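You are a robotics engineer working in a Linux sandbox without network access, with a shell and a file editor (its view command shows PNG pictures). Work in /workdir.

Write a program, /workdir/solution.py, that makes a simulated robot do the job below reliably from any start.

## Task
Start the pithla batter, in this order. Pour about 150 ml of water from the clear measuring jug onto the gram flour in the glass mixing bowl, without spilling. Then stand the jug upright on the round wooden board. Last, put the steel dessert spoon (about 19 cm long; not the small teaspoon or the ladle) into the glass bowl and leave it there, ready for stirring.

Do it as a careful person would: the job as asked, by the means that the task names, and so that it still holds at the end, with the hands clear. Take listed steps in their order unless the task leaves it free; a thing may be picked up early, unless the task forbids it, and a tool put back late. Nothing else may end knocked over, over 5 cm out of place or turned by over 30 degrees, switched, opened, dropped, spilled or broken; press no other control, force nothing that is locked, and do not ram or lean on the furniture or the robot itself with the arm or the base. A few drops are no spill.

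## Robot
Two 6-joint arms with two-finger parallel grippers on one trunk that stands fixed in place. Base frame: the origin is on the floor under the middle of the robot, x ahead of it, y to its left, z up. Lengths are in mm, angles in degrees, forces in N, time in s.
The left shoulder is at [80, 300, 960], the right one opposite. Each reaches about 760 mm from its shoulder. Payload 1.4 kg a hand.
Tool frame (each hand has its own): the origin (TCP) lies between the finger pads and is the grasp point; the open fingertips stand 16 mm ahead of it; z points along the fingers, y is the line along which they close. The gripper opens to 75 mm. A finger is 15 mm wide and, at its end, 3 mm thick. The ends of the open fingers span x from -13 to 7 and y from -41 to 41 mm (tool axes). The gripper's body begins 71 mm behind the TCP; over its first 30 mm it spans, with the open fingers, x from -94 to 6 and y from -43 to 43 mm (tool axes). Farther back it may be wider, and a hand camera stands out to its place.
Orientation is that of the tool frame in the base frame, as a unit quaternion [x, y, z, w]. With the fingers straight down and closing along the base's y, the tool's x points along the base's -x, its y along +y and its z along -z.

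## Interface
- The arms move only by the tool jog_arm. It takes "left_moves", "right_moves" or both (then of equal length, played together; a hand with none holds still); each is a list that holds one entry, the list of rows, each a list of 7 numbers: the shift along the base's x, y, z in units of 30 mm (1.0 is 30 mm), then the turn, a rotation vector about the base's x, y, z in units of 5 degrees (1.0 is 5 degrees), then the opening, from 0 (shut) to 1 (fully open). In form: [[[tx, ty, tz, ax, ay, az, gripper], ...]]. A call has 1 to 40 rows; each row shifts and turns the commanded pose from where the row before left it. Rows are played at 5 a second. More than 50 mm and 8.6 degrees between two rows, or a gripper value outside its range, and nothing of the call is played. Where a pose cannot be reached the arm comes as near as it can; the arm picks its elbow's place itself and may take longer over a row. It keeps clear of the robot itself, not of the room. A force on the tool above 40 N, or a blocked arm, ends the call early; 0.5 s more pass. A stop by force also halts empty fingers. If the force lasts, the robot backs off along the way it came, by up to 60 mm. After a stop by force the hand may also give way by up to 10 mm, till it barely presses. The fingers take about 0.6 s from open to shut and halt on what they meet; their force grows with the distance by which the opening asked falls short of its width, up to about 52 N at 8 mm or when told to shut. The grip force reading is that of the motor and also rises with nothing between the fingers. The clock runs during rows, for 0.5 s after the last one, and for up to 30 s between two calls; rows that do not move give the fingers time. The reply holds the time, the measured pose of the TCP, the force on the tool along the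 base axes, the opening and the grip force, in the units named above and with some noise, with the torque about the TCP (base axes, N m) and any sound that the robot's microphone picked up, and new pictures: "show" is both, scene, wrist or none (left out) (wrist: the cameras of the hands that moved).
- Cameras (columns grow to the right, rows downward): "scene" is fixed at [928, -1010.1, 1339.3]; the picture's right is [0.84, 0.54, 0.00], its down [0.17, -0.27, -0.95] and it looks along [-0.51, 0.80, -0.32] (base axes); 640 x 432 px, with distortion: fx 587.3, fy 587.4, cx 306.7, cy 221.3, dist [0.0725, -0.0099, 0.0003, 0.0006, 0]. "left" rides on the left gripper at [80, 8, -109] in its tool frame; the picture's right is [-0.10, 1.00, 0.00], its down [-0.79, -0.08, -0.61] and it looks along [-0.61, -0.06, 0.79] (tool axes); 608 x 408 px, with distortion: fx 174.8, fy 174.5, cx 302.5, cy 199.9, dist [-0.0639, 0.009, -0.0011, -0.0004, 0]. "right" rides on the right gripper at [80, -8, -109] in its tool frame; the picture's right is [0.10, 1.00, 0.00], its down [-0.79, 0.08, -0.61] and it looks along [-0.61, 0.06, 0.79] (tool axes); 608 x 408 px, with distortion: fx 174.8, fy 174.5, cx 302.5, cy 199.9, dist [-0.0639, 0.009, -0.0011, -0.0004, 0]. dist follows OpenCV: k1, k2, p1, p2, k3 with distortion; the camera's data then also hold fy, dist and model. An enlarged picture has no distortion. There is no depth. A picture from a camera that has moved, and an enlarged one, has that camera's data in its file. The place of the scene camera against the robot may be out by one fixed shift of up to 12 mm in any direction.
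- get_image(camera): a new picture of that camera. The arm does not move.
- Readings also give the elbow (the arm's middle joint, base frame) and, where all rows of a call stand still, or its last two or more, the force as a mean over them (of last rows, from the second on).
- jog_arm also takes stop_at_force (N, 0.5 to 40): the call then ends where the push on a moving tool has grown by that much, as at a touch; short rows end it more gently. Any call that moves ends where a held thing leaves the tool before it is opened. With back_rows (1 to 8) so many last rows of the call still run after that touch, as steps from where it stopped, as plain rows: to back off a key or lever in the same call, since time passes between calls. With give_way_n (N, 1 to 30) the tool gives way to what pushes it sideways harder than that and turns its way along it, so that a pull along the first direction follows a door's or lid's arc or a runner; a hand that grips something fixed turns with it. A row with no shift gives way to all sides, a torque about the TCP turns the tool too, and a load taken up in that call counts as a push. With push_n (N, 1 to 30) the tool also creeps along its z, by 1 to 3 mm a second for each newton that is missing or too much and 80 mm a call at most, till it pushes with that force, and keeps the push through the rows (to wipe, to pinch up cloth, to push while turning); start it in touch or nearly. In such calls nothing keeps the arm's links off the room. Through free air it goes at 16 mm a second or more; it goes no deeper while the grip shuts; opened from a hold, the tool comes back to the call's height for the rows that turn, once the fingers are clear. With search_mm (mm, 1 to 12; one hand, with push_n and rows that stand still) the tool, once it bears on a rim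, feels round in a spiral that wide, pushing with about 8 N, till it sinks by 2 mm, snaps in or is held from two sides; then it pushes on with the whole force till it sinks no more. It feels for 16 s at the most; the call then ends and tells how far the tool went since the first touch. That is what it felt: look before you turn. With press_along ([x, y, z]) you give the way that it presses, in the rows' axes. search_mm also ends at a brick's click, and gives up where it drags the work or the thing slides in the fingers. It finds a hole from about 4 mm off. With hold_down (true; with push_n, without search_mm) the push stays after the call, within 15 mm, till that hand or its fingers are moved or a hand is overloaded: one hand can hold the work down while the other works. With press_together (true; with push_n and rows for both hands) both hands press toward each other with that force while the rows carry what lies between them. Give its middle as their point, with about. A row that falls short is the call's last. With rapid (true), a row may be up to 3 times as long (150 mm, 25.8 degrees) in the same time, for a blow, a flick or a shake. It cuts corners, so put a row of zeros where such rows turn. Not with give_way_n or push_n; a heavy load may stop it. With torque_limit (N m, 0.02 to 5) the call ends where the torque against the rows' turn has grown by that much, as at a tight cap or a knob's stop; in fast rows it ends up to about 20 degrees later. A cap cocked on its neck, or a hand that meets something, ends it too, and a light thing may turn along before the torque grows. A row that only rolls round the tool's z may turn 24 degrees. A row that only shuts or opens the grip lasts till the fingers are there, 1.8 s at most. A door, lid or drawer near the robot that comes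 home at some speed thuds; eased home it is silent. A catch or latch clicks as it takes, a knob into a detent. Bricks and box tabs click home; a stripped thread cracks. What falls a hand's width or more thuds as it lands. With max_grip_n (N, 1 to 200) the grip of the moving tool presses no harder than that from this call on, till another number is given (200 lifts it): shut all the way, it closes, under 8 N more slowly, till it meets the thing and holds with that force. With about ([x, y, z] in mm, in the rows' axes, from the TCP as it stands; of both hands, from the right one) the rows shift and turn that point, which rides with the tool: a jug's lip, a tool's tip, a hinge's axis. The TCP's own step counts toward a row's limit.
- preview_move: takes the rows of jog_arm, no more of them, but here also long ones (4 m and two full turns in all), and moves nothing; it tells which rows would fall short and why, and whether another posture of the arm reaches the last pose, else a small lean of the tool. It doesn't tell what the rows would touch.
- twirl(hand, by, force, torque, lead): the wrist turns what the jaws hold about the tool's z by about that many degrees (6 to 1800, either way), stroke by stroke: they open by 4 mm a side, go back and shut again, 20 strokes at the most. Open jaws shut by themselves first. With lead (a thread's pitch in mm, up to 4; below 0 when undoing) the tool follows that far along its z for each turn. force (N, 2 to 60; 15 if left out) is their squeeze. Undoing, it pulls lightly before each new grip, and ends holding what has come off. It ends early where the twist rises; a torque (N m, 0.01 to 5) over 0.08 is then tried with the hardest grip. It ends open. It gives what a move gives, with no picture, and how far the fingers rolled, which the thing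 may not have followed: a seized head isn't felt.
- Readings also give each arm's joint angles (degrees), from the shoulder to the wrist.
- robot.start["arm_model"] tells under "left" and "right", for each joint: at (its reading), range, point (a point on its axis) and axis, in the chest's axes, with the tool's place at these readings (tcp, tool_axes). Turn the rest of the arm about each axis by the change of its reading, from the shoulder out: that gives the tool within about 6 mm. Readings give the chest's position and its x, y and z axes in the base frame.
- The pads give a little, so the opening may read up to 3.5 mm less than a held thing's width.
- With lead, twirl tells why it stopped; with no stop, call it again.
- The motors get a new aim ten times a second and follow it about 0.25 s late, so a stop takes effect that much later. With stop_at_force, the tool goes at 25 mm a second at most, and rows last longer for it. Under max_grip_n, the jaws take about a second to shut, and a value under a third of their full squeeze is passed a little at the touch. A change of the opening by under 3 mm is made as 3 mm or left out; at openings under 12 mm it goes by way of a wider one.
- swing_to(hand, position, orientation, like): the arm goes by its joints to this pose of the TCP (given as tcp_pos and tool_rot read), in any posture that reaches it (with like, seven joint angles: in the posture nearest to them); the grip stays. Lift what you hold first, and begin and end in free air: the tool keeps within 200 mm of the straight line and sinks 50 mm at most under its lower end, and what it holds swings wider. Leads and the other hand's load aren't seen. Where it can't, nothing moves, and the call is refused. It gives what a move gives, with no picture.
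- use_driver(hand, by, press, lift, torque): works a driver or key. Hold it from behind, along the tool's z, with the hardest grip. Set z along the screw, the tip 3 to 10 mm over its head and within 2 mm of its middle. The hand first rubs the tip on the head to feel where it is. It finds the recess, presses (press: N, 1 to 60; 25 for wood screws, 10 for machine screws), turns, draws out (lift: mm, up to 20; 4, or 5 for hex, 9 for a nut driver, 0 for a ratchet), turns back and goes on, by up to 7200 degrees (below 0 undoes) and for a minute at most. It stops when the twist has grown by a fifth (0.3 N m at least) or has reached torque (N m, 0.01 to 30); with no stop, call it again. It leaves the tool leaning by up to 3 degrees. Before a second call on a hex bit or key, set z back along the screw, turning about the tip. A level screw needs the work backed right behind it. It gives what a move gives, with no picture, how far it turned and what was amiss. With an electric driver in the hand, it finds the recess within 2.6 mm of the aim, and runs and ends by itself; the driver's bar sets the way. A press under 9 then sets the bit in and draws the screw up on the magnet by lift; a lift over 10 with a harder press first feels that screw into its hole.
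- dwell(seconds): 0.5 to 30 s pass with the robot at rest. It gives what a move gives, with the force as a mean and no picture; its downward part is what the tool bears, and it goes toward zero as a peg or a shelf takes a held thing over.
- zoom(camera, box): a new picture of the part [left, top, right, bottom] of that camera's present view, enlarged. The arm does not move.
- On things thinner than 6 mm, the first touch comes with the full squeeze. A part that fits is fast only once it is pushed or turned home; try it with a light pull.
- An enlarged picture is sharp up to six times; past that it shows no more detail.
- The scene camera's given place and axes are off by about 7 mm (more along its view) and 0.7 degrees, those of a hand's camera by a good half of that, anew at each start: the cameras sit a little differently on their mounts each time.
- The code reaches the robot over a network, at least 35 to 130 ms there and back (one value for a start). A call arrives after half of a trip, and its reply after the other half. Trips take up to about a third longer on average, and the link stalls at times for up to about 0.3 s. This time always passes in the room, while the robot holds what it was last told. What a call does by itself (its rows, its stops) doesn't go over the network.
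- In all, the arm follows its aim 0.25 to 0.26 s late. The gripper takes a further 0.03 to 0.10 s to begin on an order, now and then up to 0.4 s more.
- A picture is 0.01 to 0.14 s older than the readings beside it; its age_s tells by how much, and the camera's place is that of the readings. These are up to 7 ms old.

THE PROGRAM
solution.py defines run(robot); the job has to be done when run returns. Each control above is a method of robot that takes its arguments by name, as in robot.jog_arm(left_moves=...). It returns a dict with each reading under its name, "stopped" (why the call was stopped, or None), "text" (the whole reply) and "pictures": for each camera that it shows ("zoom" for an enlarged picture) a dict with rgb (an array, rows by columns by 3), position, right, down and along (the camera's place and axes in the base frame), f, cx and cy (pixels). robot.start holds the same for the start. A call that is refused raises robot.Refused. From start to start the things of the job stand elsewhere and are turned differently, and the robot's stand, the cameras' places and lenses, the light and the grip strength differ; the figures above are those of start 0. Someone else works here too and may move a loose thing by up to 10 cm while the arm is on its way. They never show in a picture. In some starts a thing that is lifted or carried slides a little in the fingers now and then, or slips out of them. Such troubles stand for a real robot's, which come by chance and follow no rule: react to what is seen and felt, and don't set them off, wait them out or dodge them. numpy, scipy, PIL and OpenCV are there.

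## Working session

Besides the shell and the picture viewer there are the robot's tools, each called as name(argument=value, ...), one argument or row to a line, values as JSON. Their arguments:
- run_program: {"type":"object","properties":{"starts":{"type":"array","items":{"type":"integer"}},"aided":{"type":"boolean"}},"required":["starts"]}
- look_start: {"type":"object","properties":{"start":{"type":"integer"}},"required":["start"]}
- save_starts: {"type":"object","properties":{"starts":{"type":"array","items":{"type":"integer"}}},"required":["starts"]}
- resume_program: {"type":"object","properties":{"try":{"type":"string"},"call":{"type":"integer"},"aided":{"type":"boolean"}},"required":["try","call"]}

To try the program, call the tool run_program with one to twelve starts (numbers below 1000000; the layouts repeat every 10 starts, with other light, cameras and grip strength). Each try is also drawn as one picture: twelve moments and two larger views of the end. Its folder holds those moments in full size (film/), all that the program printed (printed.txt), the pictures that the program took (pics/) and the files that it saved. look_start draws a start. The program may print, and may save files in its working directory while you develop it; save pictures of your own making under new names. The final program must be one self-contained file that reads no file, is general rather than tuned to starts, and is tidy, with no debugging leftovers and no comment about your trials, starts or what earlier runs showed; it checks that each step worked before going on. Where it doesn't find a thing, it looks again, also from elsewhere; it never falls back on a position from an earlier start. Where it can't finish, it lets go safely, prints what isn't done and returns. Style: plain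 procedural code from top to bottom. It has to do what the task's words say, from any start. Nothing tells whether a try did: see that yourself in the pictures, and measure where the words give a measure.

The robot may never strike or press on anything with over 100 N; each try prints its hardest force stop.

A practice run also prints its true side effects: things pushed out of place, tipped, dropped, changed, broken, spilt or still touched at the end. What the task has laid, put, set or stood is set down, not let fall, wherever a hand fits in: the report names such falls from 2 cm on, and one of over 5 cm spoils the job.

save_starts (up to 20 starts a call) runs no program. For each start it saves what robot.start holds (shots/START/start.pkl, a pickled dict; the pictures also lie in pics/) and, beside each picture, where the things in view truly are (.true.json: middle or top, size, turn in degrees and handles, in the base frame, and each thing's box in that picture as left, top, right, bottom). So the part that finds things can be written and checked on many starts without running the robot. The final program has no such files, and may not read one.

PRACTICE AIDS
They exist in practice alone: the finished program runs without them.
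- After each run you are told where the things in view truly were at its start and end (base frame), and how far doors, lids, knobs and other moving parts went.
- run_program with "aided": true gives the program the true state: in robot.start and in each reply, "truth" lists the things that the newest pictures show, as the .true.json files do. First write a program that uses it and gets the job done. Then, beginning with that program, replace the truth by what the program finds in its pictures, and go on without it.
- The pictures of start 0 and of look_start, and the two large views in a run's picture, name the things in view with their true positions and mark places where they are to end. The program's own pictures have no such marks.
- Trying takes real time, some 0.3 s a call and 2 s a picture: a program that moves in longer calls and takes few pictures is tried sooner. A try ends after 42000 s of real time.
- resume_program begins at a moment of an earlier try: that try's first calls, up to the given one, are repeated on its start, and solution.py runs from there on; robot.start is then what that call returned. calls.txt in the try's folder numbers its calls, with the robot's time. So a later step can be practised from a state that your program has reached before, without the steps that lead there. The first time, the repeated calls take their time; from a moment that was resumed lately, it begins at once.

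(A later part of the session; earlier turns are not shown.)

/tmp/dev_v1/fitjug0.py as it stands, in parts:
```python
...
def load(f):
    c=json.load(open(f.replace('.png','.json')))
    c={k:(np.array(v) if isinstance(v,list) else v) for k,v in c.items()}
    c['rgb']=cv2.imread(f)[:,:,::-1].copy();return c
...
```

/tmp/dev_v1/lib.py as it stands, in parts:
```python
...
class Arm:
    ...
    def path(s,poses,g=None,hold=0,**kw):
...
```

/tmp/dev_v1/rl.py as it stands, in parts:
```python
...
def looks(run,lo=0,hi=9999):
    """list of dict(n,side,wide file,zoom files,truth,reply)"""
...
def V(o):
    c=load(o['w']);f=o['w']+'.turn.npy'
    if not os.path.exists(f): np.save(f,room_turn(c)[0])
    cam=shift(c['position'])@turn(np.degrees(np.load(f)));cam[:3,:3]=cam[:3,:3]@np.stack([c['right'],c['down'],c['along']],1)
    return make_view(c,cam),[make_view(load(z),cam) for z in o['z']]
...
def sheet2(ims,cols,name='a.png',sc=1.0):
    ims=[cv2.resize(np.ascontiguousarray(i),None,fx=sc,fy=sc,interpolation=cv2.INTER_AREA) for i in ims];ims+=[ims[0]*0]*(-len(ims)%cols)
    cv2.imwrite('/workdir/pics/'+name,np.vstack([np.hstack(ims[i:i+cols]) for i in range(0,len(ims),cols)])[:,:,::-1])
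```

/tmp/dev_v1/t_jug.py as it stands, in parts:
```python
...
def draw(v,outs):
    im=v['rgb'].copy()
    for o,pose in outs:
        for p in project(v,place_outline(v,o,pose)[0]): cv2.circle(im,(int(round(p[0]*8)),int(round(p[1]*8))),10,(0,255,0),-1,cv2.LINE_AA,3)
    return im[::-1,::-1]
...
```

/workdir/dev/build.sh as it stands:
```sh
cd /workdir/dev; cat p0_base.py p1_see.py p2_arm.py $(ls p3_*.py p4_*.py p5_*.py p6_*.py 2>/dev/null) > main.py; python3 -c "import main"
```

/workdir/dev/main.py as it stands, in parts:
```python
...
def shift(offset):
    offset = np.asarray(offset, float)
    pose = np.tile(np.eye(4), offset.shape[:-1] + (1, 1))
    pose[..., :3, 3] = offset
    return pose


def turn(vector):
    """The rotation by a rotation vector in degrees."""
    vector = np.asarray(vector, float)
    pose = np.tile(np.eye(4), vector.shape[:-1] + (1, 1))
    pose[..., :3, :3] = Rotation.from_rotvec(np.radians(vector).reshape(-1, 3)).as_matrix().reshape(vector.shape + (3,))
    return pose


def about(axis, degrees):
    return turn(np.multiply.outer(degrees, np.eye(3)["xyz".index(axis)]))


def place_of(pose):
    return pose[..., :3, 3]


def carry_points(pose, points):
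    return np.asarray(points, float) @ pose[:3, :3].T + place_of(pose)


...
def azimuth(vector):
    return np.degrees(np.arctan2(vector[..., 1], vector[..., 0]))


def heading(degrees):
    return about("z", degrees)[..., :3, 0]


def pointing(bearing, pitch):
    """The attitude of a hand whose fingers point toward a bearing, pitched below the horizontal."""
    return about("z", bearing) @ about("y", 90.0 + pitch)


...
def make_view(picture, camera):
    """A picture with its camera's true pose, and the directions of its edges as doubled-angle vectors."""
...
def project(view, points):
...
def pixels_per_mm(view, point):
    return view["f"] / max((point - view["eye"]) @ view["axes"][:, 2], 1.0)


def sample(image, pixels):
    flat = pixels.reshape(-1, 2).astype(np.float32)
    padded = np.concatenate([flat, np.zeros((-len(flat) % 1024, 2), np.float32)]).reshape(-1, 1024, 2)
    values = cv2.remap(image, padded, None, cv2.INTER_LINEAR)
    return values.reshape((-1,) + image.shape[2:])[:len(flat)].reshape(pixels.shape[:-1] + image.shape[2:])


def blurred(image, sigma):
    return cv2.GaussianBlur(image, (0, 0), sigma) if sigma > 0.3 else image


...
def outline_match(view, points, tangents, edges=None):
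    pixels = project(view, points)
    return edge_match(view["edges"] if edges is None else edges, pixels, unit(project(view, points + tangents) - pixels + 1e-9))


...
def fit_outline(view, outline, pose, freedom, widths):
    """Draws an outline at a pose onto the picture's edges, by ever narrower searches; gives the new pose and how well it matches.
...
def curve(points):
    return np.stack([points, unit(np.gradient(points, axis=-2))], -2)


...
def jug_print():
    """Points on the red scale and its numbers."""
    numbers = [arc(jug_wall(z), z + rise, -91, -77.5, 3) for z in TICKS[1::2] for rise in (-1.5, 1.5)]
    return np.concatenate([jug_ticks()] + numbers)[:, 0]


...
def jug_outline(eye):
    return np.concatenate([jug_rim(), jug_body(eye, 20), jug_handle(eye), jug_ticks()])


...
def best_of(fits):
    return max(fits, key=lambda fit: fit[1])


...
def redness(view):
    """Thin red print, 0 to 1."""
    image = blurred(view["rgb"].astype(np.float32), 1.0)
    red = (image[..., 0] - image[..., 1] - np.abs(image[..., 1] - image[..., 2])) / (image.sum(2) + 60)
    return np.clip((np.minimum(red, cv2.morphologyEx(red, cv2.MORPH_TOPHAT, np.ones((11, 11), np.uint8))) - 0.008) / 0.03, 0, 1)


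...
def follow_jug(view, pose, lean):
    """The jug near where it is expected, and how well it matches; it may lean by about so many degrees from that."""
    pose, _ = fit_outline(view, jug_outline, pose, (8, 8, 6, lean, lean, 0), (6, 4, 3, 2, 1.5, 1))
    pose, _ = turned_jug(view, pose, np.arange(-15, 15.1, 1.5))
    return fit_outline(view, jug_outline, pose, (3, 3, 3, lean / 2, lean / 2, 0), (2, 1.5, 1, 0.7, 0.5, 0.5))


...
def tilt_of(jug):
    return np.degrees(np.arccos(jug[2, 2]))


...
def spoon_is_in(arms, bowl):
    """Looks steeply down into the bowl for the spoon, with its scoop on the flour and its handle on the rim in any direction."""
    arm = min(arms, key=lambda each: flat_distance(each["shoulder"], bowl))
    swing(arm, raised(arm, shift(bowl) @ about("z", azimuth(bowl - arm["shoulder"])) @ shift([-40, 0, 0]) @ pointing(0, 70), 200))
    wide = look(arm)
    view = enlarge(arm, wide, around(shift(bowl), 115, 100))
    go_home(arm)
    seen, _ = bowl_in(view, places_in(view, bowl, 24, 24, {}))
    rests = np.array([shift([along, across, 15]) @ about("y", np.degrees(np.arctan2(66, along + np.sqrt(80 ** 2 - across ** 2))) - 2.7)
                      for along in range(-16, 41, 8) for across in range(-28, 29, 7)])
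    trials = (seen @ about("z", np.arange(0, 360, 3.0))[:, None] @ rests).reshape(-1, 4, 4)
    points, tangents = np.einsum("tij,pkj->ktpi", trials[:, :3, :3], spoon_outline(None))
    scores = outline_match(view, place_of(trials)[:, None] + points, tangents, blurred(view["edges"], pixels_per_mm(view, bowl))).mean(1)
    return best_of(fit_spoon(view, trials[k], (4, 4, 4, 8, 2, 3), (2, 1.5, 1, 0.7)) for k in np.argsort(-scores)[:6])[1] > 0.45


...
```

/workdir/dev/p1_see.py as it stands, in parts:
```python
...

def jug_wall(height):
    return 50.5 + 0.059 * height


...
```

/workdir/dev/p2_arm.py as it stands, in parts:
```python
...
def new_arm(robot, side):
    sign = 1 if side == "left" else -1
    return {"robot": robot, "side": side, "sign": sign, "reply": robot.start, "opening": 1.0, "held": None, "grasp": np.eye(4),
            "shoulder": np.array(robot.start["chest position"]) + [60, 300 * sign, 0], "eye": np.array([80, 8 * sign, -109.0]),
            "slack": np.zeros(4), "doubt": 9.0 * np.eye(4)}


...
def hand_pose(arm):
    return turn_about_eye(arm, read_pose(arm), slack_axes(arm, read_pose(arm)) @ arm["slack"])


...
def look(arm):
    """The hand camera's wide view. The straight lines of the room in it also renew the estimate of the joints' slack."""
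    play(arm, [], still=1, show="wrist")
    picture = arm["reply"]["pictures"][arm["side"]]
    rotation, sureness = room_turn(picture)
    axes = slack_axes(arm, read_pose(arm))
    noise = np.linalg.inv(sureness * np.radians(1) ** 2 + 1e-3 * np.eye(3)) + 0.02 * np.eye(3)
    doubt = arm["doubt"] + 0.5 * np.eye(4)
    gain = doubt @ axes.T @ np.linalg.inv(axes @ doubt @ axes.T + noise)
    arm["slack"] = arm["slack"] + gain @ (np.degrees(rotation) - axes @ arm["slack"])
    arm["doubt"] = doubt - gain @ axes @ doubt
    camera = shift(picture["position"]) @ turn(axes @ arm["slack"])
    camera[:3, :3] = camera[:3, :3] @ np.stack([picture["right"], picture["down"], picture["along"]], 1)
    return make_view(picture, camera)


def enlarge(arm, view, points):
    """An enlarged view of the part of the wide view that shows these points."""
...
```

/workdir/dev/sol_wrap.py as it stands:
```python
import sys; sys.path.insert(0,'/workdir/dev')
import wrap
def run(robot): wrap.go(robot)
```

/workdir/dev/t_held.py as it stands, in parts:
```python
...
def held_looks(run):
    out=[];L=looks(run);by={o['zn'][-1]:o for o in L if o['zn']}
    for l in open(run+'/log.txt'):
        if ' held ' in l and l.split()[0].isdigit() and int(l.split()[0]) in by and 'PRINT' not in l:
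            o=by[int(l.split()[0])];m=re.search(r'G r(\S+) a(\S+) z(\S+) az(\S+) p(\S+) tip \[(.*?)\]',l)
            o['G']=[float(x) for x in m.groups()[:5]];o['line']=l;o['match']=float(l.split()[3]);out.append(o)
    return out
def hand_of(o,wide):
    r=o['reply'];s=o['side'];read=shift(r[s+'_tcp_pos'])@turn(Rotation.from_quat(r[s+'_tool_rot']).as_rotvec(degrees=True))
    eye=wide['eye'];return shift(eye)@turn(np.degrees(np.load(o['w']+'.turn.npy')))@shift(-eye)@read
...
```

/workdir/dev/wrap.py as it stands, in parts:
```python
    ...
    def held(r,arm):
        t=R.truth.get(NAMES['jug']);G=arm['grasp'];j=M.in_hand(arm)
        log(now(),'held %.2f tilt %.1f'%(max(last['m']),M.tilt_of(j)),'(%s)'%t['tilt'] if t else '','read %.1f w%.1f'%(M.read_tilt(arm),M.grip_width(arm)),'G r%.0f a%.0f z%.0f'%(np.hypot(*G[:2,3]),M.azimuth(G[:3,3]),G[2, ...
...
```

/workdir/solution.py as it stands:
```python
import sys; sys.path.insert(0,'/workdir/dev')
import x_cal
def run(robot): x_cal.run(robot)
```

run_program(
  starts=[1,2,4,5,6,0,3],
  aided=true,
)

```text
start 1: the program ran to its end; ended at 19 s after 12 calls; force stops 0; side effects: none; picture: runs/014_start1/film.png
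truly, at the start (base frame, mm): measuring jug middle [582.0, -15.0, 922.0], turned -76.0 degrees; glass mixing bowl middle [570.0, 201.0, 890.0], turned -8.0 degrees; round rolling board middle [602.0, -325.0, 861.0], turned -130.0 degrees; spoon middle [586.0, 401.0, 859.0], turned -46.0 degrees; teaspoon middle [775.0, 315.0, 857.0], turned 88.0 degrees; big burner knob middle [756.0, -440.0, 906.0], turned to 0.0 degrees (shut 0.0, open 170.0); pot cupboard drawer middle [770.0, -140.0, 726.0], slid to 0.0 (shut 0.0, open 575.0); ladle middle [747.0, 100.0, 894.0], turned -86.0 degrees; spice box lid middle [792.0, 510.0, 857.0], turned -90.0 degrees
truly, at the end (base frame, mm): measuring jug middle [582.0, -15.0, 922.0], turned -76.0 degrees; glass mixing bowl middle [570.0, 201.0, 890.0], turned -8.0 degrees; round rolling board middle [602.0, -325.0, 861.0], turned -130.0 degrees; spoon middle [586.0, 401.0, 859.0], turned -46.0 degrees
truly, parts that move: big burner knob turns from 0 (shut) to 170 (open) degrees: 0 at the start, 0 to 0 on the way, 0 at the end; pot cupboard drawer slides from 0 (shut) to 575 (open) mm: 0 at the start, 0 to 0 on the way, 0 at the end

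start 2: the program ran to its end; ended at 18 s after 12 calls; force stops 0; side effects: none; picture: runs/014_start2/film.png
truly, at the start (base frame, mm): measuring jug middle [488.0, -65.0, 922.0], turned 32.0 degrees; glass mixing bowl middle [494.0, 151.0, 890.0], turned 94.0 degrees; round rolling board middle [522.0, -372.0, 861.0], turned 122.0 degrees; spoon middle [494.0, 457.0, 859.0], turned -129.0 degrees; big burner knob middle [656.0, -440.0, 906.0], turned to 0.0 degrees (shut 0.0, open 170.0); pot cupboard drawer middle [670.0, -140.0, 726.0], slid to 0.0 (shut 0.0, open 575.0); teaspoon middle [685.0, 315.0, 857.0], turned 88.0 degrees; ladle middle [657.0, 100.0, 894.0], turned -86.0 degrees; spice box lid middle [702.0, 510.0, 857.0], turned -90.0 degrees
truly, at the end (base frame, mm): measuring jug middle [488.0, -65.0, 922.0], turned 32.0 degrees; glass mixing bowl middle [494.0, 151.0, 890.0], turned 94.0 degrees; round rolling board middle [522.0, -372.0, 861.0], turned 122.0 degrees; spoon middle [494.0, 457.0, 859.0], turned -129.0 degrees
truly, parts that move: big burner knob turns from 0 (shut) to 170 (open) degrees: 0 at the start, 0 to 0 on the way, 0 at the end; pot cupboard drawer slides from 0 (shut) to 575 (open) mm: 0 at the start, 0 to 0 on the way, 0 at the end

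start 4: the program ran to its end; ended at 18 s after 12 calls; force stops 0; side effects: none; picture: runs/014_start4/film.png
truly, at the start (base frame, mm): measuring jug middle [436.0, -158.0, 922.0], turned -175.0 degrees; glass mixing bowl middle [455.0, 92.0, 890.0], turned 152.0 degrees; round rolling board middle [461.0, -502.0, 861.0], turned -175.0 degrees; spoon middle [407.0, 274.0, 859.0], turned -1.0 degrees; big burner knob middle [606.0, -440.0, 906.0], turned to 0.0 degrees (shut 0.0, open 170.0); teaspoon middle [678.0, 185.0, 857.0], turned 88.0 degrees; spice box lid middle [695.0, 380.0, 857.0], turned -90.0 degrees; pot cupboard drawer middle [620.0, -140.0, 726.0], slid to 0.0 (shut 0.0, open 575.0); ladle middle [650.0, -30.0, 894.0], turned -86.0 degrees; kitchen scale tare button middle [632.0, 571.0, 869.0], slid to -0.0 (shut 0.0, open 2.0); chopped onion bowl middle [750.0, 170.0, 868.0], turned -90.0 degrees; top brown cabinet drawer middle [621.0, 600.0, 728.0], slid to 0.0 (shut 0.0, open 575.0); chopped green chilli bowl middle [745.0, 75.0, 868.0], turned -90.0 degrees; big burner pan support middle [795.0, -440.0, 964.0], turned -90.0 degrees; steel kadai pan middle [795.0, -440.0, 1036.0], turned -65.0 degrees
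truly, at the end (base frame, mm): measuring jug middle [436.0, -158.0, 922.0], turned -175.0 degrees; glass mixing bowl middle [455.0, 92.0, 890.0], turned 152.0 degrees; round rolling board middle [461.0, -502.0, 861.0], turned -175.0 degrees; spoon middle [407.0, 274.0, 859.0], turned -1.0 degrees; big burner knob middle [606.0, -440.0, 906.0], turned to 0.0 degrees (shut 0.0, open 170.0)
truly, parts that move: big burner knob turns from 0 (shut) to 170 (open) degrees: 0 at the start, 0 to 0 on the way, 0 at the end; pot cupboard drawer slides from 0 (shut) to 575 (open) mm: 0 at the start, 0 to 0 on the way, 0 at the end; kitchen scale tare button slides from 0 (shut) to 2 (open) mm: -0 at the start, -0 to -0 on the way, -0 at the end; top brown cabinet drawer slides from 0 (shut) to 575 (open) mm: 0 at the start, 0 to 0 on the way, 0 at the end

start 5: the program ran to its end; ended at 19 s after 12 calls; force stops 0; side effects: none; picture: runs/014_start5/film.png
truly, at the start (base frame, mm): measuring jug middle [485.0, 5.0, 922.0], turned -15.0 degrees; glass mixing bowl middle [453.0, 234.0, 890.0], turned 97.0 degrees; round rolling board middle [503.0, -381.0, 861.0], turned -49.0 degrees; spoon middle [479.0, 517.0, 859.0], turned 81.0 degrees; teaspoon middle [678.0, 353.0, 857.0], turned 88.0 degrees; big burner knob middle [606.0, -440.0, 906.0], turned to 0.0 degrees (shut 0.0, open 170.0); top brown cabinet drawer middle [621.0, 600.0, 728.0], slid to 0.0 (shut 0.0, open 575.0); spice box lid middle [695.0, 548.0, 857.0], turned -90.0 degrees; chopped onion bowl middle [750.0, 338.0, 868.0], turned -90.0 degrees; pot cupboard drawer middle [620.0, -140.0, 726.0], slid to 0.0 (shut 0.0, open 575.0); chopped green chilli bowl middle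 [745.0, 243.0, 868.0], turned -90.0 degrees; kitchen scale tare button middle [632.0, 739.0, 869.0], slid to -0.0 (shut 0.0, open 2.0); second brown cabinet drawer middle [621.0, 600.0, 584.0], slid to 0.0 (shut 0.0, open 575.0); ladle middle [650.0, 138.0, 894.0], turned -86.0 degrees
truly, at the end (base frame, mm): measuring jug middle [485.0, 5.0, 922.0], turned -15.0 degrees; glass mixing bowl middle [453.0, 234.0, 890.0], turned 97.0 degrees; round rolling board middle [503.0, -381.0, 861.0], turned -49.0 degrees; spoon middle [479.0, 517.0, 859.0], turned 81.0 degrees; big burner knob middle [606.0, -440.0, 906.0], turned to 0.0 degrees (shut 0.0, open 170.0)
truly, parts that move: big burner knob turns from 0 (shut) to 170 (open) degrees: 0 at the start, 0 to 0 on the way, 0 at the end; top brown cabinet drawer slides from 0 (shut) to 575 (open) mm: 0 at the start, 0 to 0 on the way, 0 at the end; pot cupboard drawer slides from 0 (shut) to 575 (open) mm: 0 at the start, 0 to 0 on the way, 0 at the end; kitchen scale tare button slides from 0 (shut) to 2 (open) mm: -0 at the start, -0 to -0 on the way, -0 at the end; second brown cabinet drawer slides from 0 (shut) to 575 (open) mm: 0 at the start, 0 to 0 on the way, 0 at the end

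start 6: the program ran to its end; ended at 18 s after 12 calls; force stops 0; side effects: none; picture: runs/014_start6/film.png
truly, at the start (base frame, mm): measuring jug middle [601.0, -129.0, 922.0], turned -158.0 degrees; glass mixing bowl middle [570.0, 99.0, 890.0], turned -21.0 degrees; round rolling board middle [599.0, -405.0, 861.0], turned 146.0 degrees; spoon middle [606.0, 358.0, 859.0], turned -26.0 degrees; big burner knob middle [756.0, -340.0, 906.0], turned to 0.0 degrees (shut 0.0, open 170.0); teaspoon middle [828.0, 234.0, 857.0], turned 88.0 degrees
truly, at the end (base frame, mm): measuring jug middle [601.0, -129.0, 922.0], turned -158.0 degrees; glass mixing bowl middle [570.0, 99.0, 890.0], turned -21.0 degrees; round rolling board middle [599.0, -405.0, 861.0], turned 146.0 degrees; spoon middle [606.0, 358.0, 859.0], turned -26.0 degrees
truly, parts that move: big burner knob turns from 0 (shut) to 170 (open) degrees: 0 at the start, 0 to 0 on the way, 0 at the end

start 0: the program ran to its end; ended at 18 s after 12 calls; force stops 0; side effects: none; picture: runs/014_start0/film.png
truly, at the start (base frame, mm): measuring jug middle [533.0, -189.0, 922.0], turned 88.0 degrees; glass mixing bowl middle [466.0, 46.0, 890.0], turned 10.0 degrees; round rolling board middle [512.0, -496.0, 861.0], turned 132.0 degrees; spoon middle [522.0, 350.0, 859.0], turned 158.0 degrees; teaspoon middle [728.0, 208.0, 857.0], turned 88.0 degrees; spice box lid middle [745.0, 403.0, 857.0], turned -90.0 degrees; big burner knob middle [656.0, -440.0, 906.0], turned to 0.0 degrees (shut 0.0, open 170.0); kitchen scale tare button middle [682.0, 594.0, 869.0], slid to -0.0 (shut 0.0, open 2.0); chopped onion bowl middle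 [800.0, 193.0, 868.0], turned -90.0 degrees; pot cupboard drawer middle [670.0, -140.0, 726.0], slid to 0.0 (shut 0.0, open 575.0); top brown cabinet drawer middle [671.0, 600.0, 728.0], slid to 0.0 (shut 0.0, open 575.0); chopped green chilli bowl middle [795.0, 98.0, 868.0], turned -90.0 degrees
truly, at the end (base frame, mm): measuring jug middle [533.0, -189.0, 922.0], turned 88.0 degrees; glass mixing bowl middle [466.0, 46.0, 890.0], turned 10.0 degrees; round rolling board middle [512.0, -496.0, 861.0], turned 132.0 degrees; spoon middle [522.0, 350.0, 859.0], turned 158.0 degrees
truly, parts that move: big burner knob turns from 0 (shut) to 170 (open) degrees: 0 at the start, 0 to 0 on the way, 0 at the end; kitchen scale tare button slides from 0 (shut) to 2 (open) mm: -0 at the start, -0 to -0 on the way, -0 at the end; pot cupboard drawer slides from 0 (shut) to 575 (open) mm: 0 at the start, 0 to 0 on the way, 0 at the end; top brown cabinet drawer slides from 0 (shut) to 575 (open) mm: 0 at the start, 0 to 0 on the way, 0 at the end

start 3: the program ran to its end; ended at 18 s after 12 calls; force stops 0; side effects: none; picture: runs/014_start3/film.png
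truly, at the start (base frame, mm): measuring jug middle [458.0, 25.0, 922.0], turned 14.0 degrees; glass mixing bowl middle [481.0, 271.0, 890.0], turned 1.0 degrees; round rolling board middle [484.0, -246.0, 861.0], turned 82.0 degrees; spoon middle [476.0, 510.0, 859.0], turned 130.0 degrees; big burner knob middle [656.0, -390.0, 906.0], turned to 0.0 degrees (shut 0.0, open 170.0); teaspoon middle [677.0, 365.0, 857.0], turned 88.0 degrees; ladle middle [649.0, 150.0, 894.0], turned -86.0 degrees; chopped green chilli bowl middle [744.0, 255.0, 868.0], turned -90.0 degrees; chopped onion bowl middle [749.0, 350.0, 868.0], turned -90.0 degrees; pot cupboard drawer middle [670.0, -90.0, 726.0], slid to 0.0 (shut 0.0, open 575.0)
truly, at the end (base frame, mm): measuring jug middle [458.0, 25.0, 922.0], turned 14.0 degrees; glass mixing bowl middle [481.0, 271.0, 890.0], turned 1.0 degrees; round rolling board middle [484.0, -246.0, 861.0], turned 82.0 degrees; spoon middle [476.0, 510.0, 859.0], turned 130.0 degrees
truly, parts that move: big burner knob turns from 0 (shut) to 170 (open) degrees: 0 at the start, 0 to 0 on the way, 0 at the end; pot cupboard drawer slides from 0 (shut) to 575 (open) mm: 0 at the start, 0 to 0 on the way, 0 at the end
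```

```bash
cd /workdir && cp dev/sol_wrap.py solution.py && cat > dev/t_cal.py <<'EOF'
from rl import *
def cals():
    out=[]
    for f in sorted(glob.glob('/workdir/runs/014_*/cal.pkl')):
        for d in pickle.load(open(f,'rb')):
            d['name']=f.split('/')[-2][-1]+d['side'][0]
            v=dict(d['zoom']);H=np.linalg.inv(d['hand']);v['eye']=carry_points(H,v['eye']);v['axes']=H[:3,:3]@v['axes'];d['v']=v;out.append(d)
    return out
def back(v,px,axis,val):
    r=np.c_[(px[:,0]-v['cx'])/v['f'],(px[:,1]-v['cy'])/v['fy'],np.ones(len(px))]@v['axes'].T
    return v['eye']+r*((val-v['eye'][axis])/r[:,axis])[:,None]
if __name__=='__main__':
    D=cals();ims=[]
    for d in D[:14]:
        v=d['v'];print(d['name'],v['eye'],v['axes'][:,2].round(3).tolist(),v['f'],d['width'])
        im=v['rgb'].copy()
        for p in project(v,np.array([[x,s*y,16] for s in(-1,1) for x in (7,-8) for y in (37.5,41)])): cv2.circle(im,tuple(p.round().astype(int)),2,(255,0,0),-1)
        ims.append(im)
    sheet2([ims[k] for k in (2,3,12,13)],2)
EOF
cd dev && python3 t_cal.py
```

```text
0r [  79.9   -7.7 -110.8] [-0.61, 0.06, 0.79] 364.5 75.1
0l [  80.1    8.3 -109.7] [-0.609, -0.061, 0.791] 361.1 75.1
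1r [  79.6   -8.6 -110.7] [-0.61, 0.061, 0.79] 363.0 75.0
1l [  80.2    8.  -110.3] [-0.61, -0.059, 0.79] 364.1 75.0
2r [  79.9   -8.  -111.1] [-0.61, 0.061, 0.79] 364.6 74.9
2l [  79.8    8.4 -109.7] [-0.611, -0.061, 0.79] 361.4 74.9
3r [  79.6   -9.4 -109.2] [-0.609, 0.061, 0.791] 358.2 74.9
3l [  80.     7.4 -109.3] [-0.609, -0.059, 0.791] 358.1 74.9
4r [  79.6   -9.1 -108.7] [-0.61, 0.059, 0.79] 356.8 74.9
4l [  80.     7.2 -109.8] [-0.61, -0.06, 0.79] 361.2 74.9
5r [  80.1   -7.5 -110.6] [-0.609, 0.058, 0.791] 364.5 74.9
5l [  80.     8.3 -109.4] [-0.61, -0.06, 0.79] 359.8 74.9
6r [  77.3   -6.9 -107.3] [-0.61, 0.061, 0.79] 344.2 75.1
6l [  80.     8.8 -109.5] [-0.608, -0.061, 0.791] 359.8 75.1
```

View /workdir/pics/a.png

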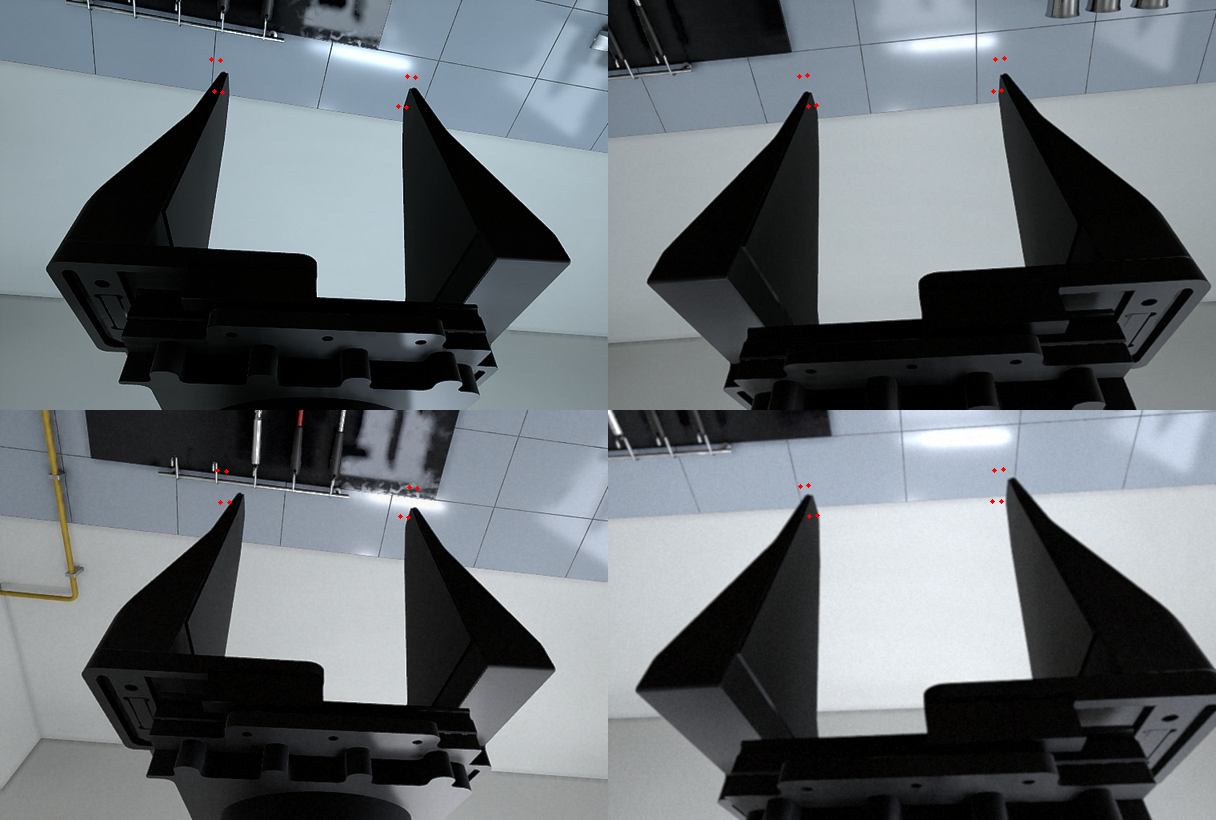

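```bash
cd /workdir/dev && cat > t_cal2.py <<'EOF'
from t_cal import *
from scipy.optimize import least_squares
D=cals()
def sil(v):
    g=cv2.resize(v['rgb'].astype(np.float32).mean(2),None,fx=4,fy=4,interpolation=cv2.INTER_CUBIC)
    m=(g<0.5*np.median(g[400:600,1100:1300])).astype(np.uint8);m=cv2.morphologyEx(m,cv2.MORPH_OPEN,np.ones((9,9),np.uint8))
    n,l=cv2.connectedComponents(m);m=l==l[1380,1216]
    c=max(cv2.findContours(m.astype(np.uint8),cv2.RETR_EXTERNAL,cv2.CHAIN_APPROX_NONE)[0],key=len)[:,0]
    return (c+0.5)/4-0.5
O=[]
for d in D:
    v=d['v'];c=sil(v);d['c']=c;tips=[]
    for s in(-1,1):
        h=c[(c[:,0]-310)*s>0];top=h[h[:,1]<h[:,1].min()+1.5];tips.append([top[:,0].mean(),h[:,1].min()])
    P=np.array([[0,-39.3,16],[0,39.3,16]])
    r=least_squares(lambda o:(project(v,P-o)-tips).ravel(),np.zeros(3));O.append(r.x);d['o']=r.x;print(d['name'],r.x,r.fun)
O=np.array(O);print('mean',O.mean(0),'sd',O.std(0));A=np.array([[-.61,0,.79],[0,1,0],[-.79,0,-.61]]);print((O@A.T).mean(0),(O@A.T).std(0))
inner=[];outer=[]
for d in D:
    v=dict(d['v']);v['eye']=v['eye']+d['o'];c=d['c']
    for s in(-1,1):
        h=c[((c[:,0]-310)*s>0)&(c[:,1]<225)];tip=h[h[:,1].argmin()]
        rows=np.arange(tip[1]+2,222,2.);ii=[];oo=[]
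        for r in rows:
            x=h[np.abs(h[:,1]-r)<0.2][:,0]
            if len(x)>1: ii.append([s*(s*x).min(),r]);oo.append([s*(s*x).max(),r])
        I=back(v,np.array(ii),1,37.5*s);Q=back(v,np.array(oo),0,3.0)
        zs=np.array([14,12,9,5,0,-6,-12,-20,-28]);k=np.argsort(I[:,2]);inner.append(np.interp(zs,I[k,2],I[k,0],left=np.nan))
        zo=np.array([10,6,1,-5,-12,-19,-26,-33,-40]);k=np.argsort(Q[:,2]);outer.append(np.interp(zo,Q[k,2],s*Q[k,1],left=np.nan))
print(zs,np.nanmedian(inner,0),np.nanstd(inner,0));print(zo,np.nanmedian(outer,0),np.nanstd(outer,0))
pickle.dump({d['name']:d['o'] for d in D},open('/tmp/cal_o.pkl','wb'))
EOF
python3 t_cal2.py
```

```text
0r [ 0.4  1.3 -2.6] [-0.   0.1  0.  -0.1]
0l [-42.    8.9  38.5] [  4.   43.2  -3.8 -41. ]
1r [-1.1 -2.5 -1.4] [-0.   0.2  0.  -0.2]
1l [-2.3 -1.4  3.9] [-0.1 -0.9  0.1  0.9]
2r [-5.4 -0.  -1.8] [ 0.  -0.4 -0.   0.4]
2l [-4.3 -0.2  1.8] [ 0.   0.2 -0.  -0.2]
3r [-1.9  2.4  2.5] [-0.  0.  0. -0.]
3l [-6.9 -0.4 -2.7] [ 0.   0.3 -0.  -0.3]
4r [-6.7  4.3  0.7] [-0.   0.2  0.  -0.2]
4l [-38.5  13.2  32. ] [  4.2  45.6  -4.  -43.5]
5r [-13.8  38.9 -46.7] [ 0.7 -7.7 -0.8  7.9]
5l [-2.1  2.5 -4.9] [ 0.   0.1 -0.  -0.1]
6r [ 7.  -5.4 -6.4] [-0.   0.3  0.  -0.3]
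6l [-7.2 -3.5  7. ] [-0.  -0.1  0.   0.1]
mean [-8.9  4.1  1.4] sd [13.6 10.7 18.6]
[6.6 4.1 6.2] [20.7 10.7  9.9]
[ 14  12   9   5   0  -6 -12 -20 -28] [-11.1 -12.7 -15.4 -18.6 -22.8 -26.6 -30.4 -35.5 -38.9] [ 8.6  8.6  8.9  9.2  9.8 10.5 11.5 13.1 23.3]
[ 10   6   1  -5 -12 -19 -26 -33 -40] [39.  39.6 40.5 41.6 42.9 45.  47.9 50.8 53.8] [10.4  9.9  9.4  8.9  8.6  9.8 10.1 11.5 11. ]
```

```bash
cd /workdir/dev && sed -i "s/^D=cals()/D=[d for d in cals() if d['name'] not in ('0l','4l','5r')]/; s/P=np.array(\[\[0,-39.3,16\],\[0,39.3,16\]\])/P=np.array([[3,-39.3,16],[3,39.3,16]])/; s/np.array(oo),0,3.0/np.array(oo),0,6.0/" t_cal2.py && python3 t_cal2.py | tail -4
```

```text
mean [ 0.2 -0.3 -0.4] sd [4.  2.7 3.8]
[-0.4 -0.3  0. ] [4.8 2.7 2.6]
[ 14  12   9   5   0  -6 -12 -20 -28] [ -8.1  -9.9 -12.4 -15.8 -20.  -23.8 -27.6 -32.7 -37.3] [1.7 0.8 0.9 0.8 0.8 0.9 1.1 1.2 2.2]
[ 10   6   1  -5 -12 -19 -26 -33 -40] [39.  39.6 40.5 41.6 42.9 45.1 48.  50.9 53.8] [0.3 0.3 0.3 0.3 0.3 0.4 0.4 0.5 0.5]
```

```bash
cd /workdir/dev && cat > t_cal3.py <<'EOF'
from t_cal import *
def finger_outline(eye):
    inner = np.array([[-8, -10, -12.4, -15.8, -20, -23.8, -27.6, -32.7], [37.5] * 8, [14, 12, 9, 5, 0, -6, -12, -20]]).T
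    outer = np.array([[6] * 8, [39.6, 40.5, 41.6, 42.9, 45.1, 48, 50.9, 53.8], [6, 1, -5, -12, -19, -26, -33, -40]]).T
    tip = np.array([[3, 38.8, 16], [3, 39.8, 16]])
    return np.concatenate([curve(edge * [1, side, 1]) for edge in (inner, outer, tip) for side in (-1, 1)])
O=pickle.load(open('/tmp/cal_o.pkl','rb'));ims=[]
for d in cals():
    p,m=fit_outline(d['v'],finger_outline,np.eye(4),(6,4,6,0,0,0),(6,4,3,2,1.5,1,0.7,0.5,0.5))
    s=''
    for run in glob.glob('../runs/01[123]_start'+d['name'][0])[:2]:
        o=[o for o in looks(run) if o['side'][0]==d['name'][1]][0];c=load(o['w']);r=o['reply'];sd=o['side']
        H=np.linalg.inv(shift(r[sd+'_tcp_pos'])@turn(Rotation.from_quat(r[sd+'_tool_rot']).as_rotvec(degrees=True)))
        cam=shift(c['position']);cam[:3,:3]=np.stack([c['right'],c['down'],c['along']],1)
        q,mm=fit_outline(make_view(c,H@cam),finger_outline,np.eye(4),(6,4,6,0,0,0),(6,4,3,2,1.5,1,0.7,0.5,0.5));s+=' home %s %.2f'%(-q[:3,3],mm)
    print(d['name'],-p[:3,3],'%.2f'%m,O.get(d['name']),s)
EOF
python3 t_cal3.py
```

```text
0r [ 3.5  1.2 -2.8] 0.98 [ 3.4  1.3 -2.6]  home [ 2.6  1.4 -3.1] 0.81
0l [-7.4 -2.5  4.1] 0.93 None  home [-7.3 -2.1  3.7] 0.80
1r [ 2.1 -2.5 -1.8] 0.98 [ 1.9 -2.5 -1.4]  home [ 1.6 -2.9 -2.4] 0.82 home [ 1.7 -2.9 -2.4] 0.81
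1l [ 0.9 -1.8  3.7] 0.97 [ 0.7 -1.4  3.9]  home [ 0.6 -1.4  2.6] 0.88 home [ 0.5 -1.6  2.8] 0.87
2r [-2.1 -0.2 -2.1] 0.98 [-2.4 -0.  -1.8]  home [-2.5 -0.3 -2.1] 0.67 home [-2.6 -0.5 -1.9] 0.75
2l [-1.3 -0.1  1. ] 0.98 [-1.3 -0.2  1.8]  home [-1.9  0.3  0.3] 0.74 home [-2.   0.2  0.4] 0.81
3r [1.1 2.4 2.4] 0.98 [1.1 2.4 2.5]  home [1.  2.6 2.2] 0.79
3l [-3.6 -0.3 -3. ] 0.98 [-3.9 -0.4 -2.7]  home [-3.4  0.2 -4.4] 0.90
4r [-3.4  4.   0.1] 0.98 [-3.7  4.3  0.7]  home [-2.4  3.9 -0. ] 0.77 home [-2.5  4.   0.6] 0.79
4l [-1.6  4.  -2.3] 0.96 None  home [-1.5  4.3 -2.7] 0.80 home [-1.5  4.2 -2.8] 0.82
5r [-1.5  1.5 -1.9] 0.94 None  home [-2.1  1.3 -1.6] 0.78 home [-2.1  1.3 -1.9] 0.77
5l [ 0.8  2.4 -4.6] 0.98 [ 0.9  2.5 -4.9]  home [ 0.2  2.5 -4.9] 0.85 home [ 0.1  2.7 -4.8] 0.88
6r [ 9.5 -5.1 -6. ] 0.97 [10.  -5.4 -6.4]  home [ 9.1 -4.9 -6.7] 0.71 home [ 8.9 -5.  -6.9] 0.73
6l [-3.7 -3.4  6.1] 0.98 [-4.2 -3.5  7. ]  home [-3.6 -3.1  4.7] 0.83 home [-3.6 -3.   4.9] 0.83
```

```bash
cd /workdir/dev && python3 - <<'EOF'
import re
def sub(f,a,b):
    s=open(f).read();assert s.count(a)==1,(f,a,s.count(a));open(f,'w').write(s.replace(a,b))
sub('p1_see.py','''def jug_wall(height):''','''def finger_outline(eye):
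    """The ends of the open fingers, in the hand's frame."""
    inner = np.array([[-8, -10, -12.4, -15.8, -20, -23.8, -27.6, -32.7], [37.5] * 8, [14, 12, 9, 5, 0, -6, -12, -20]]).T
    outer = np.array([[6] * 8, [39.6, 40.5, 41.6, 42.9, 45.1, 48, 50.9, 53.8], [6, 1, -5, -12, -19, -26, -33, -40]]).T
    tip = np.array([[3, 38.8, 16], [3, 39.8, 16]])
    return np.concatenate([curve(edge * [1, side, 1]) for edge in (inner, outer, tip) for side in (-1, 1)])


def jug_wall(height):''')
sub('p2_arm.py','''"slack": np.zeros(4),''','''"mount": np.zeros(3), "slack": np.zeros(4),''')
sub('p2_arm.py','''shift(picture["position"]) @ turn(axes''','''shift(picture["position"] + hand_pose(arm)[:3, :3] @ arm["mount"]) @ turn(axes''')
open('p2_arm.py','a').write('''

def check_mount(arm):
    """Corrects the camera's place on the hand by where it shows the open fingers."""
    wide, hand = look(arm), hand_pose(arm)
    view = enlarge(arm, wide, carry_points(hand, [[6, -66, -50], [6, 66, -50], [6, 0, 30]]))
    seen, match = fit_outline(view, finger_outline, hand, (6, 4, 6, 0, 0, 0), (6, 4, 3, 2, 1.5, 1, 0.7, 0.5, 0.5))
    if match > 0.5:
        arm["mount"] = arm["mount"] + (place_of(hand) - place_of(seen)) @ hand[:3, :3]
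''')
EOF
sh build.sh
cat > t_hd.py <<'EOF'
"""cache of all in-hand looks, in sequences per pick"""
from t_held import *
def build():
    S=[]
    for run in sorted(glob.glob('../runs/01[1235-9]_start*')+glob.glob('../runs/02?_start*')):
        if not os.path.exists(run+'/log.txt'): continue
        picks=[int(l.split()[0]) for l in open(run+'/log.txt') if 'PICK' in l and 'spoon' not in l];H=held_looks(run)
        for a,b in zip(picks,picks[1:]+[9999]):
            seq=[]
            for o in H:
                if a<o['n']<b and 'measuring jug' in o['truth']:
                    w,z=V(o);v=z[0];v.pop('edges');seq.append(dict(name=run[9:11]+'s'+run.split('start')[1]+':%d'%o['zn'][-1],v=v,hand=hand_of(o,w),t=o['truth']['measuring jug'],G=o['G'],m=o['match'],w=o['reply'][o['side']+'_grip_width']))
            if seq: S.append(seq)
    pickle.dump(S,open('/tmp/held.pkl','wb'))
def seqs():
    S=pickle.load(open('/tmp/held.pkl','rb'))
    return S
def view_of(d):
    v=d['v'];cam=shift(v['eye']);cam[:3,:3]=v['axes'];return make_view({k:v[k] for k in('rgb','f','cx','cy')},cam)
def errs(d,j):
    t=d['t'];return tilt_of(j)-t['tilt'],(azimuth(j[:3,0])-t['yaw']+180)%360-180,carry_points(j,[13.5,0,72])-t['centre']
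if __name__=='__main__':
    build();S=seqs();print(len(S),sum(map(len,S)));print([(s[0]['name'],len(s),s[0]['G'][1]) for s in S])
EOF
python3 t_hd.py
```

```text
32 236
[('11s0:25', 2, 82.0), ('11s0:71', 9, -40.0), ('11s2:29', 2, -55.0), ('11s2:79', 13, -37.0), ('11s3:27', 2, -40.0), ('11s3:75', 13, -37.0), ('11s3:185', 1, 56.0), ('12s1:29', 14, -39.0), ('12s1:141', 2, -99.0), ('12s4:26', 2, 60.0), ('12s4:70', 2, 60.0), ('12s4:125', 13, -37.0), ('12s5:25', 2, -39.0), ('12s5:75', 13, -37.0), ('12s5:191', 2, 54.0), ('12s6:27', 1, -108.0), ('12s6:79', 13, -39.0), ('12s8:28', 13, -40.0), ('12s9:47', 2, -112.0), ('12s9:109', 14, -38.0), ('13s1:30', 18, -36.0), ('13s1:162', 3, -106.0), ('13s2:25', 3, -53.0), ('13s2:81', 1, -37.0), ('13s2:103', 16, -35.0), ('13s4:25', 3, -106.0), ('13s4:77', 16, -36.0), ('13s5:25', 3, -37.0), ('13s5:78', 16, -34.0), ('13s5:205', 3, 80.0), ('13s6:25', 3, -106.0), ('13s6:76', 16, -38.0)]
```

```bash
cd /workdir/dev && cat > t_cem.py <<'EOF'
from t_hd import *
def jug_scores(view, poses, edges, red, shape):
    points, tangents = np.einsum("tij,pkj->ktpi", poses[:, :3, :3], shape)
    printed = sample(red, project(view, place_of(poses)[:, None] + jug_print() @ np.swapaxes(poses[:, :3, :3], 1, 2)))
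    return outline_match(view, place_of(poses)[:, None] + points, tangents, edges).mean(1), printed.mean(1)
def search(view, pose, pivot, W=0.5, N=400, blurs=(3, 2.4, 1.9, 1.5, 1.2, 0.9, 0.7, 0.5, 0.4, 0.3), spread=(3,3,4,4,4,5), seed=0, grow=1.4, keep=32):
    rng=np.random.default_rng(seed);scale=pixels_per_mm(view,carry_points(pose,70*UP));R=redness(view)
    far=cv2.distanceTransform((R<0.5).astype(np.uint8),cv2.DIST_L2,3)/scale
    mean,cov,now=np.zeros(6),np.diag(np.square(spread,dtype=float)),pose
    def at(steps): return pose@shift(pivot+steps[...,:3])@turn(steps[...,3:])@shift(-pivot)
    for blur in blurs:
        steps=rng.multivariate_normal(mean,cov,N);edges=blurred(view['edges'],blur*scale);red=np.exp(-0.5*(far/(1.3*blur))**2).astype(np.float32)
        e,r=jug_scores(view,at(steps),edges,red,jug_outline(carry_points(np.linalg.inv(now),view['eye'])))
        best=steps[np.argsort(-(e+W*r))[:keep]];cov=grow*np.cov(best.T)+0.0*np.eye(6);mean=best.mean(0);now=at(mean)
    return now
def rate(view,pose):
    scale=pixels_per_mm(view,carry_points(pose,70*UP));far=cv2.distanceTransform((redness(view)<0.5).astype(np.uint8),cv2.DIST_L2,3)/scale
    e,r=jug_scores(view,pose[None],view['edges'],np.exp(-0.5*(far/0.7)**2).astype(np.float32),jug_outline(carry_points(np.linalg.inv(pose),view['eye'])))
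    return e[0],r[0]
def nominal(s):
    r,a,z,az,p=s[0]['G'];way=1 if (az-a)%360<180 else -1
    if abs(a+38)<6 and way==1: a=-38
    return shift(55*heading(a)+(123 if s[0]['name'][:2]>='13' else 130)*UP)@pointing(a+88*way,40)@about('z',2.5*way)
def old(v,j0,G):
    return best_of(follow_jug(v,j0@shift(-slid*UP),4.0) for slid in (0,10))[0]
def evaluate(fit,pick=lambda s:True,show=False,every=1):
    E=[];t0=time.time();n=0
    for s in seqs():
        if not pick(s): continue
        G=nominal(s)
        for d in s[::every]:
            v=view_of(d);j=fit(v,d['hand']@np.linalg.inv(G),G);e,r=rate(v,j);G=np.linalg.inv(j)@d['hand'];dt,dy,dc=errs(d,j);n+=1
            bad=abs(dt)>1.6 or abs(dy)>6;E.append((dt,dy,e,r,bad,d['t']['tilt']>20))
            if show and bad: print('  ',d['name'],'dt %.1f dy %.0f'%(dt,dy),dc,'e %.2f r %.2f'%(e,r),'z%.0f'%G[2,3],'tilt',d['t']['tilt'])
    E=np.array(E);T=E[E[:,5]>0];print('n',n,'bad',int(E[:,4].sum()),'tilted dt %.2f+-%.2f'%(T[:,0].mean(),T[:,0].std()),'yaw sd %.1f'%E[:,1].std(),'e %.2f r %.2f'%(E[:,2].mean(),E[:,3].mean()),'min e %.2f r %.2f'%(E[:,2].min(),E[:,3].min()),'%.2fs'%((time.time()-t0)/n))
pour=lambda s:len(s)>5
if __name__=='__main__':
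    evaluate(old,pour,True)
    evaluate(lambda v,j,G:search(v,j,G[:3,3]),pour,True)
EOF
python3 t_cem.py
```

```text
   11s2:103 dt 0.1 dy -7 [22.2 -3.3 -3.7] e 0.54 r 0.40 z139 tilt 61
   11s2:106 dt 0.5 dy -8 [23.3 -3.7 -5.8] e 0.55 r 0.39 z139 tilt 62
   11s2:122 dt -1.3 dy -9 [24.1 -9.  -8.3] e 0.47 r 0.44 z151 tilt 59
   12s5:75 dt -1.8 dy 1 [12.3  5.3  2.5] e 0.60 r 0.87 z128 tilt 5
   12s8:40 dt 2.2 dy -0 [ 3.  -0.   4.5] e 0.66 r 0.92 z130 tilt 52
   13s1:89 dt -3.4 dy 7 [10.9  6.7 -0.4] e 0.47 r 0.50 z132 tilt 60
   13s1:96 dt -3.2 dy 25 [13.3  7.9 -1.4] e 0.49 r 0.34 z131 tilt 63
   13s1:101 dt -2.6 dy 26 [13.4  8.4 -1. ] e 0.50 r 0.32 z131 tilt 64
   13s1:110 dt -6.3 dy 7 [12.3  2.8 -2.2] e 0.49 r 0.32 z130 tilt 8
   13s2:140 dt 2.5 dy 3 [16.3  4.1  2.4] e 0.60 r 0.30 z119 tilt 60
   13s2:197 dt 2.7 dy 0 [ 5.3  1.  -9.2] e 0.72 r 0.99 z123 tilt 1
   13s4:111 dt 0.7 dy 8 [ 6.5  1.6 -5.1] e 0.45 r 0.08 z135 tilt 55
n 197 bad 12 tilted dt 0.07+-0.92 yaw sd 3.3 e 0.62 r 0.80 min e 0.45 r 0.04 0.26s
   12s8:40 dt 2.2 dy -0 [ 2.9 -0.1  4.4] e 0.65 r 0.97 z129 tilt 52
   13s2:140 dt 2.7 dy 2 [16.9  4.   2.3] e 0.64 r 0.31 z119 tilt 60
   13s2:197 dt 2.8 dy -0 [ 5.2  1.  -9.3] e 0.74 r 0.99 z123 tilt 1
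n 197 bad 3 tilted dt 0.04+-0.66 yaw sd 1.1 e 0.64 r 0.88 min e 0.54 r 0.10 0.47s
```

```bash
cd /workdir/dev && cat > t_cem2.py <<'EOF'
from t_cem import *
ims=[]
for s in seqs():
    G=nominal(s);line=''
    for d in s[::1 if len(s)<5 else 3]:
        v=view_of(d);j=search(v,d['hand']@np.linalg.inv(G),G[:3,3]);e,r=rate(v,j);G=np.linalg.inv(j)@d['hand'];dt,dy,dc=errs(d,j)
        line+=' | %.2f %.2f %.1f %.0f z%.0f'%(e,r,dt,dy,G[2,3]) if len(s)<5 else ' %.2f'%r
        if len(s)>5 and r<0.5 and len(ims)<6: ims+=[draw(v,[(jug_outline,j)]),np.dstack([redness(v)*255]*3).astype(np.uint8)[::-1,::-1]]
    print(s[0]['name'],s[0]['G'][1],line)
sheet2(ims,2,sc=0.8)
EOF
python3 t_cem2.py
```

```text
11s0:25 82.0  | 0.46 0.62 -1.1 -3 z128 | 0.45 0.48 0.0 -3 z127
11s0:71 -40.0  0.96 0.97 0.96
11s2:29 -55.0  | 0.60 0.74 -0.7 0 z128 | 0.74 0.88 -0.1 -1 z130
11s2:79 -37.0  0.93 0.62 0.94 0.80 0.79
11s3:27 -40.0  | 0.63 0.94 -0.6 -0 z129 | 0.71 0.98 -0.4 0 z129
11s3:75 -37.0  0.93 0.87 0.92 0.89 0.93
11s3:185 56.0  | 0.37 0.30 -2.8 -4 z129
12s1:29 -39.0  0.94 0.93 0.94 0.94 0.93
12s1:141 -99.0  | 0.58 0.64 1.9 2 z135 | 0.57 0.66 0.8 3 z135
12s4:26 60.0  | 0.48 0.30 -1.1 -1 z128 | 0.39 0.05 -2.9 16 z129
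12s4:70 60.0  | 0.52 0.30 0.0 1 z129 | 0.57 0.00 3.2 3 z136
12s4:125 -37.0  0.97 0.25 0.91 0.63 0.79
12s5:25 -39.0  | 0.62 0.98 -0.3 -0 z130 | 0.65 0.98 -0.2 0 z129
12s5:75 -37.0  0.95 0.97 0.96 0.94 0.95
12s5:191 54.0  | 0.48 0.49 -0.7 -2 z129 | 0.42 0.38 -2.0 -2 z129
12s6:27 -108.0  | 0.57 0.81 -1.6 1 z131
12s6:79 -39.0  0.98 0.94 0.98 0.93 0.98
12s8:28 -40.0  0.99 0.95 0.95 0.96 0.98
12s9:47 -112.0  | 0.57 0.32 -1.9 -2 z129 | 0.59 0.38 -0.9 -2 z129
12s9:109 -38.0  0.94 0.57 0.83 0.50 0.81
13s1:30 -36.0  0.98 0.99 0.91 0.99 0.98 0.99
13s1:162 -106.0  | 0.50 0.59 -0.1 4 z121 | 0.58 0.73 -0.3 1 z122 | 0.55 0.71 0.6 1 z122
13s2:25 -53.0  | 0.57 0.64 0.3 -0 z121 | 0.67 0.80 0.8 -1 z120 | 0.70 0.93 -0.1 -1 z120
13s2:81 -37.0  | 0.67 0.94 -0.7 1 z122
13s2:103 -35.0  0.91 0.85 0.31 0.98 0.99 0.99
13s4:25 -106.0  | 0.52 0.72 -1.7 3 z121 | 0.42 0.52 -0.8 3 z122 | 0.44 0.62 -1.4 2 z121
13s4:77 -36.0  0.97 0.98 0.15 0.96 0.99 0.99
13s5:25 -37.0  | 0.65 0.98 -0.4 0 z121 | 0.69 0.98 -0.0 -0 z121 | 0.70 0.99 -0.8 0 z121
13s5:78 -34.0  0.97 0.98 0.93 0.97 0.97 0.97
13s5:205 80.0  | 0.30 0.04 -1.9 20 z118 | 0.11 0.45 1.9 27 z108 | 0.21 0.51 -0.2 37 z114
13s6:25 -106.0  | 0.59 0.71 0.1 0 z122 | 0.54 0.67 0.0 2 z123 | 0.55 0.67 -0.4 1 z123
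13s6:76 -38.0  1.00 0.98 0.93 0.99 0.98 0.98
```

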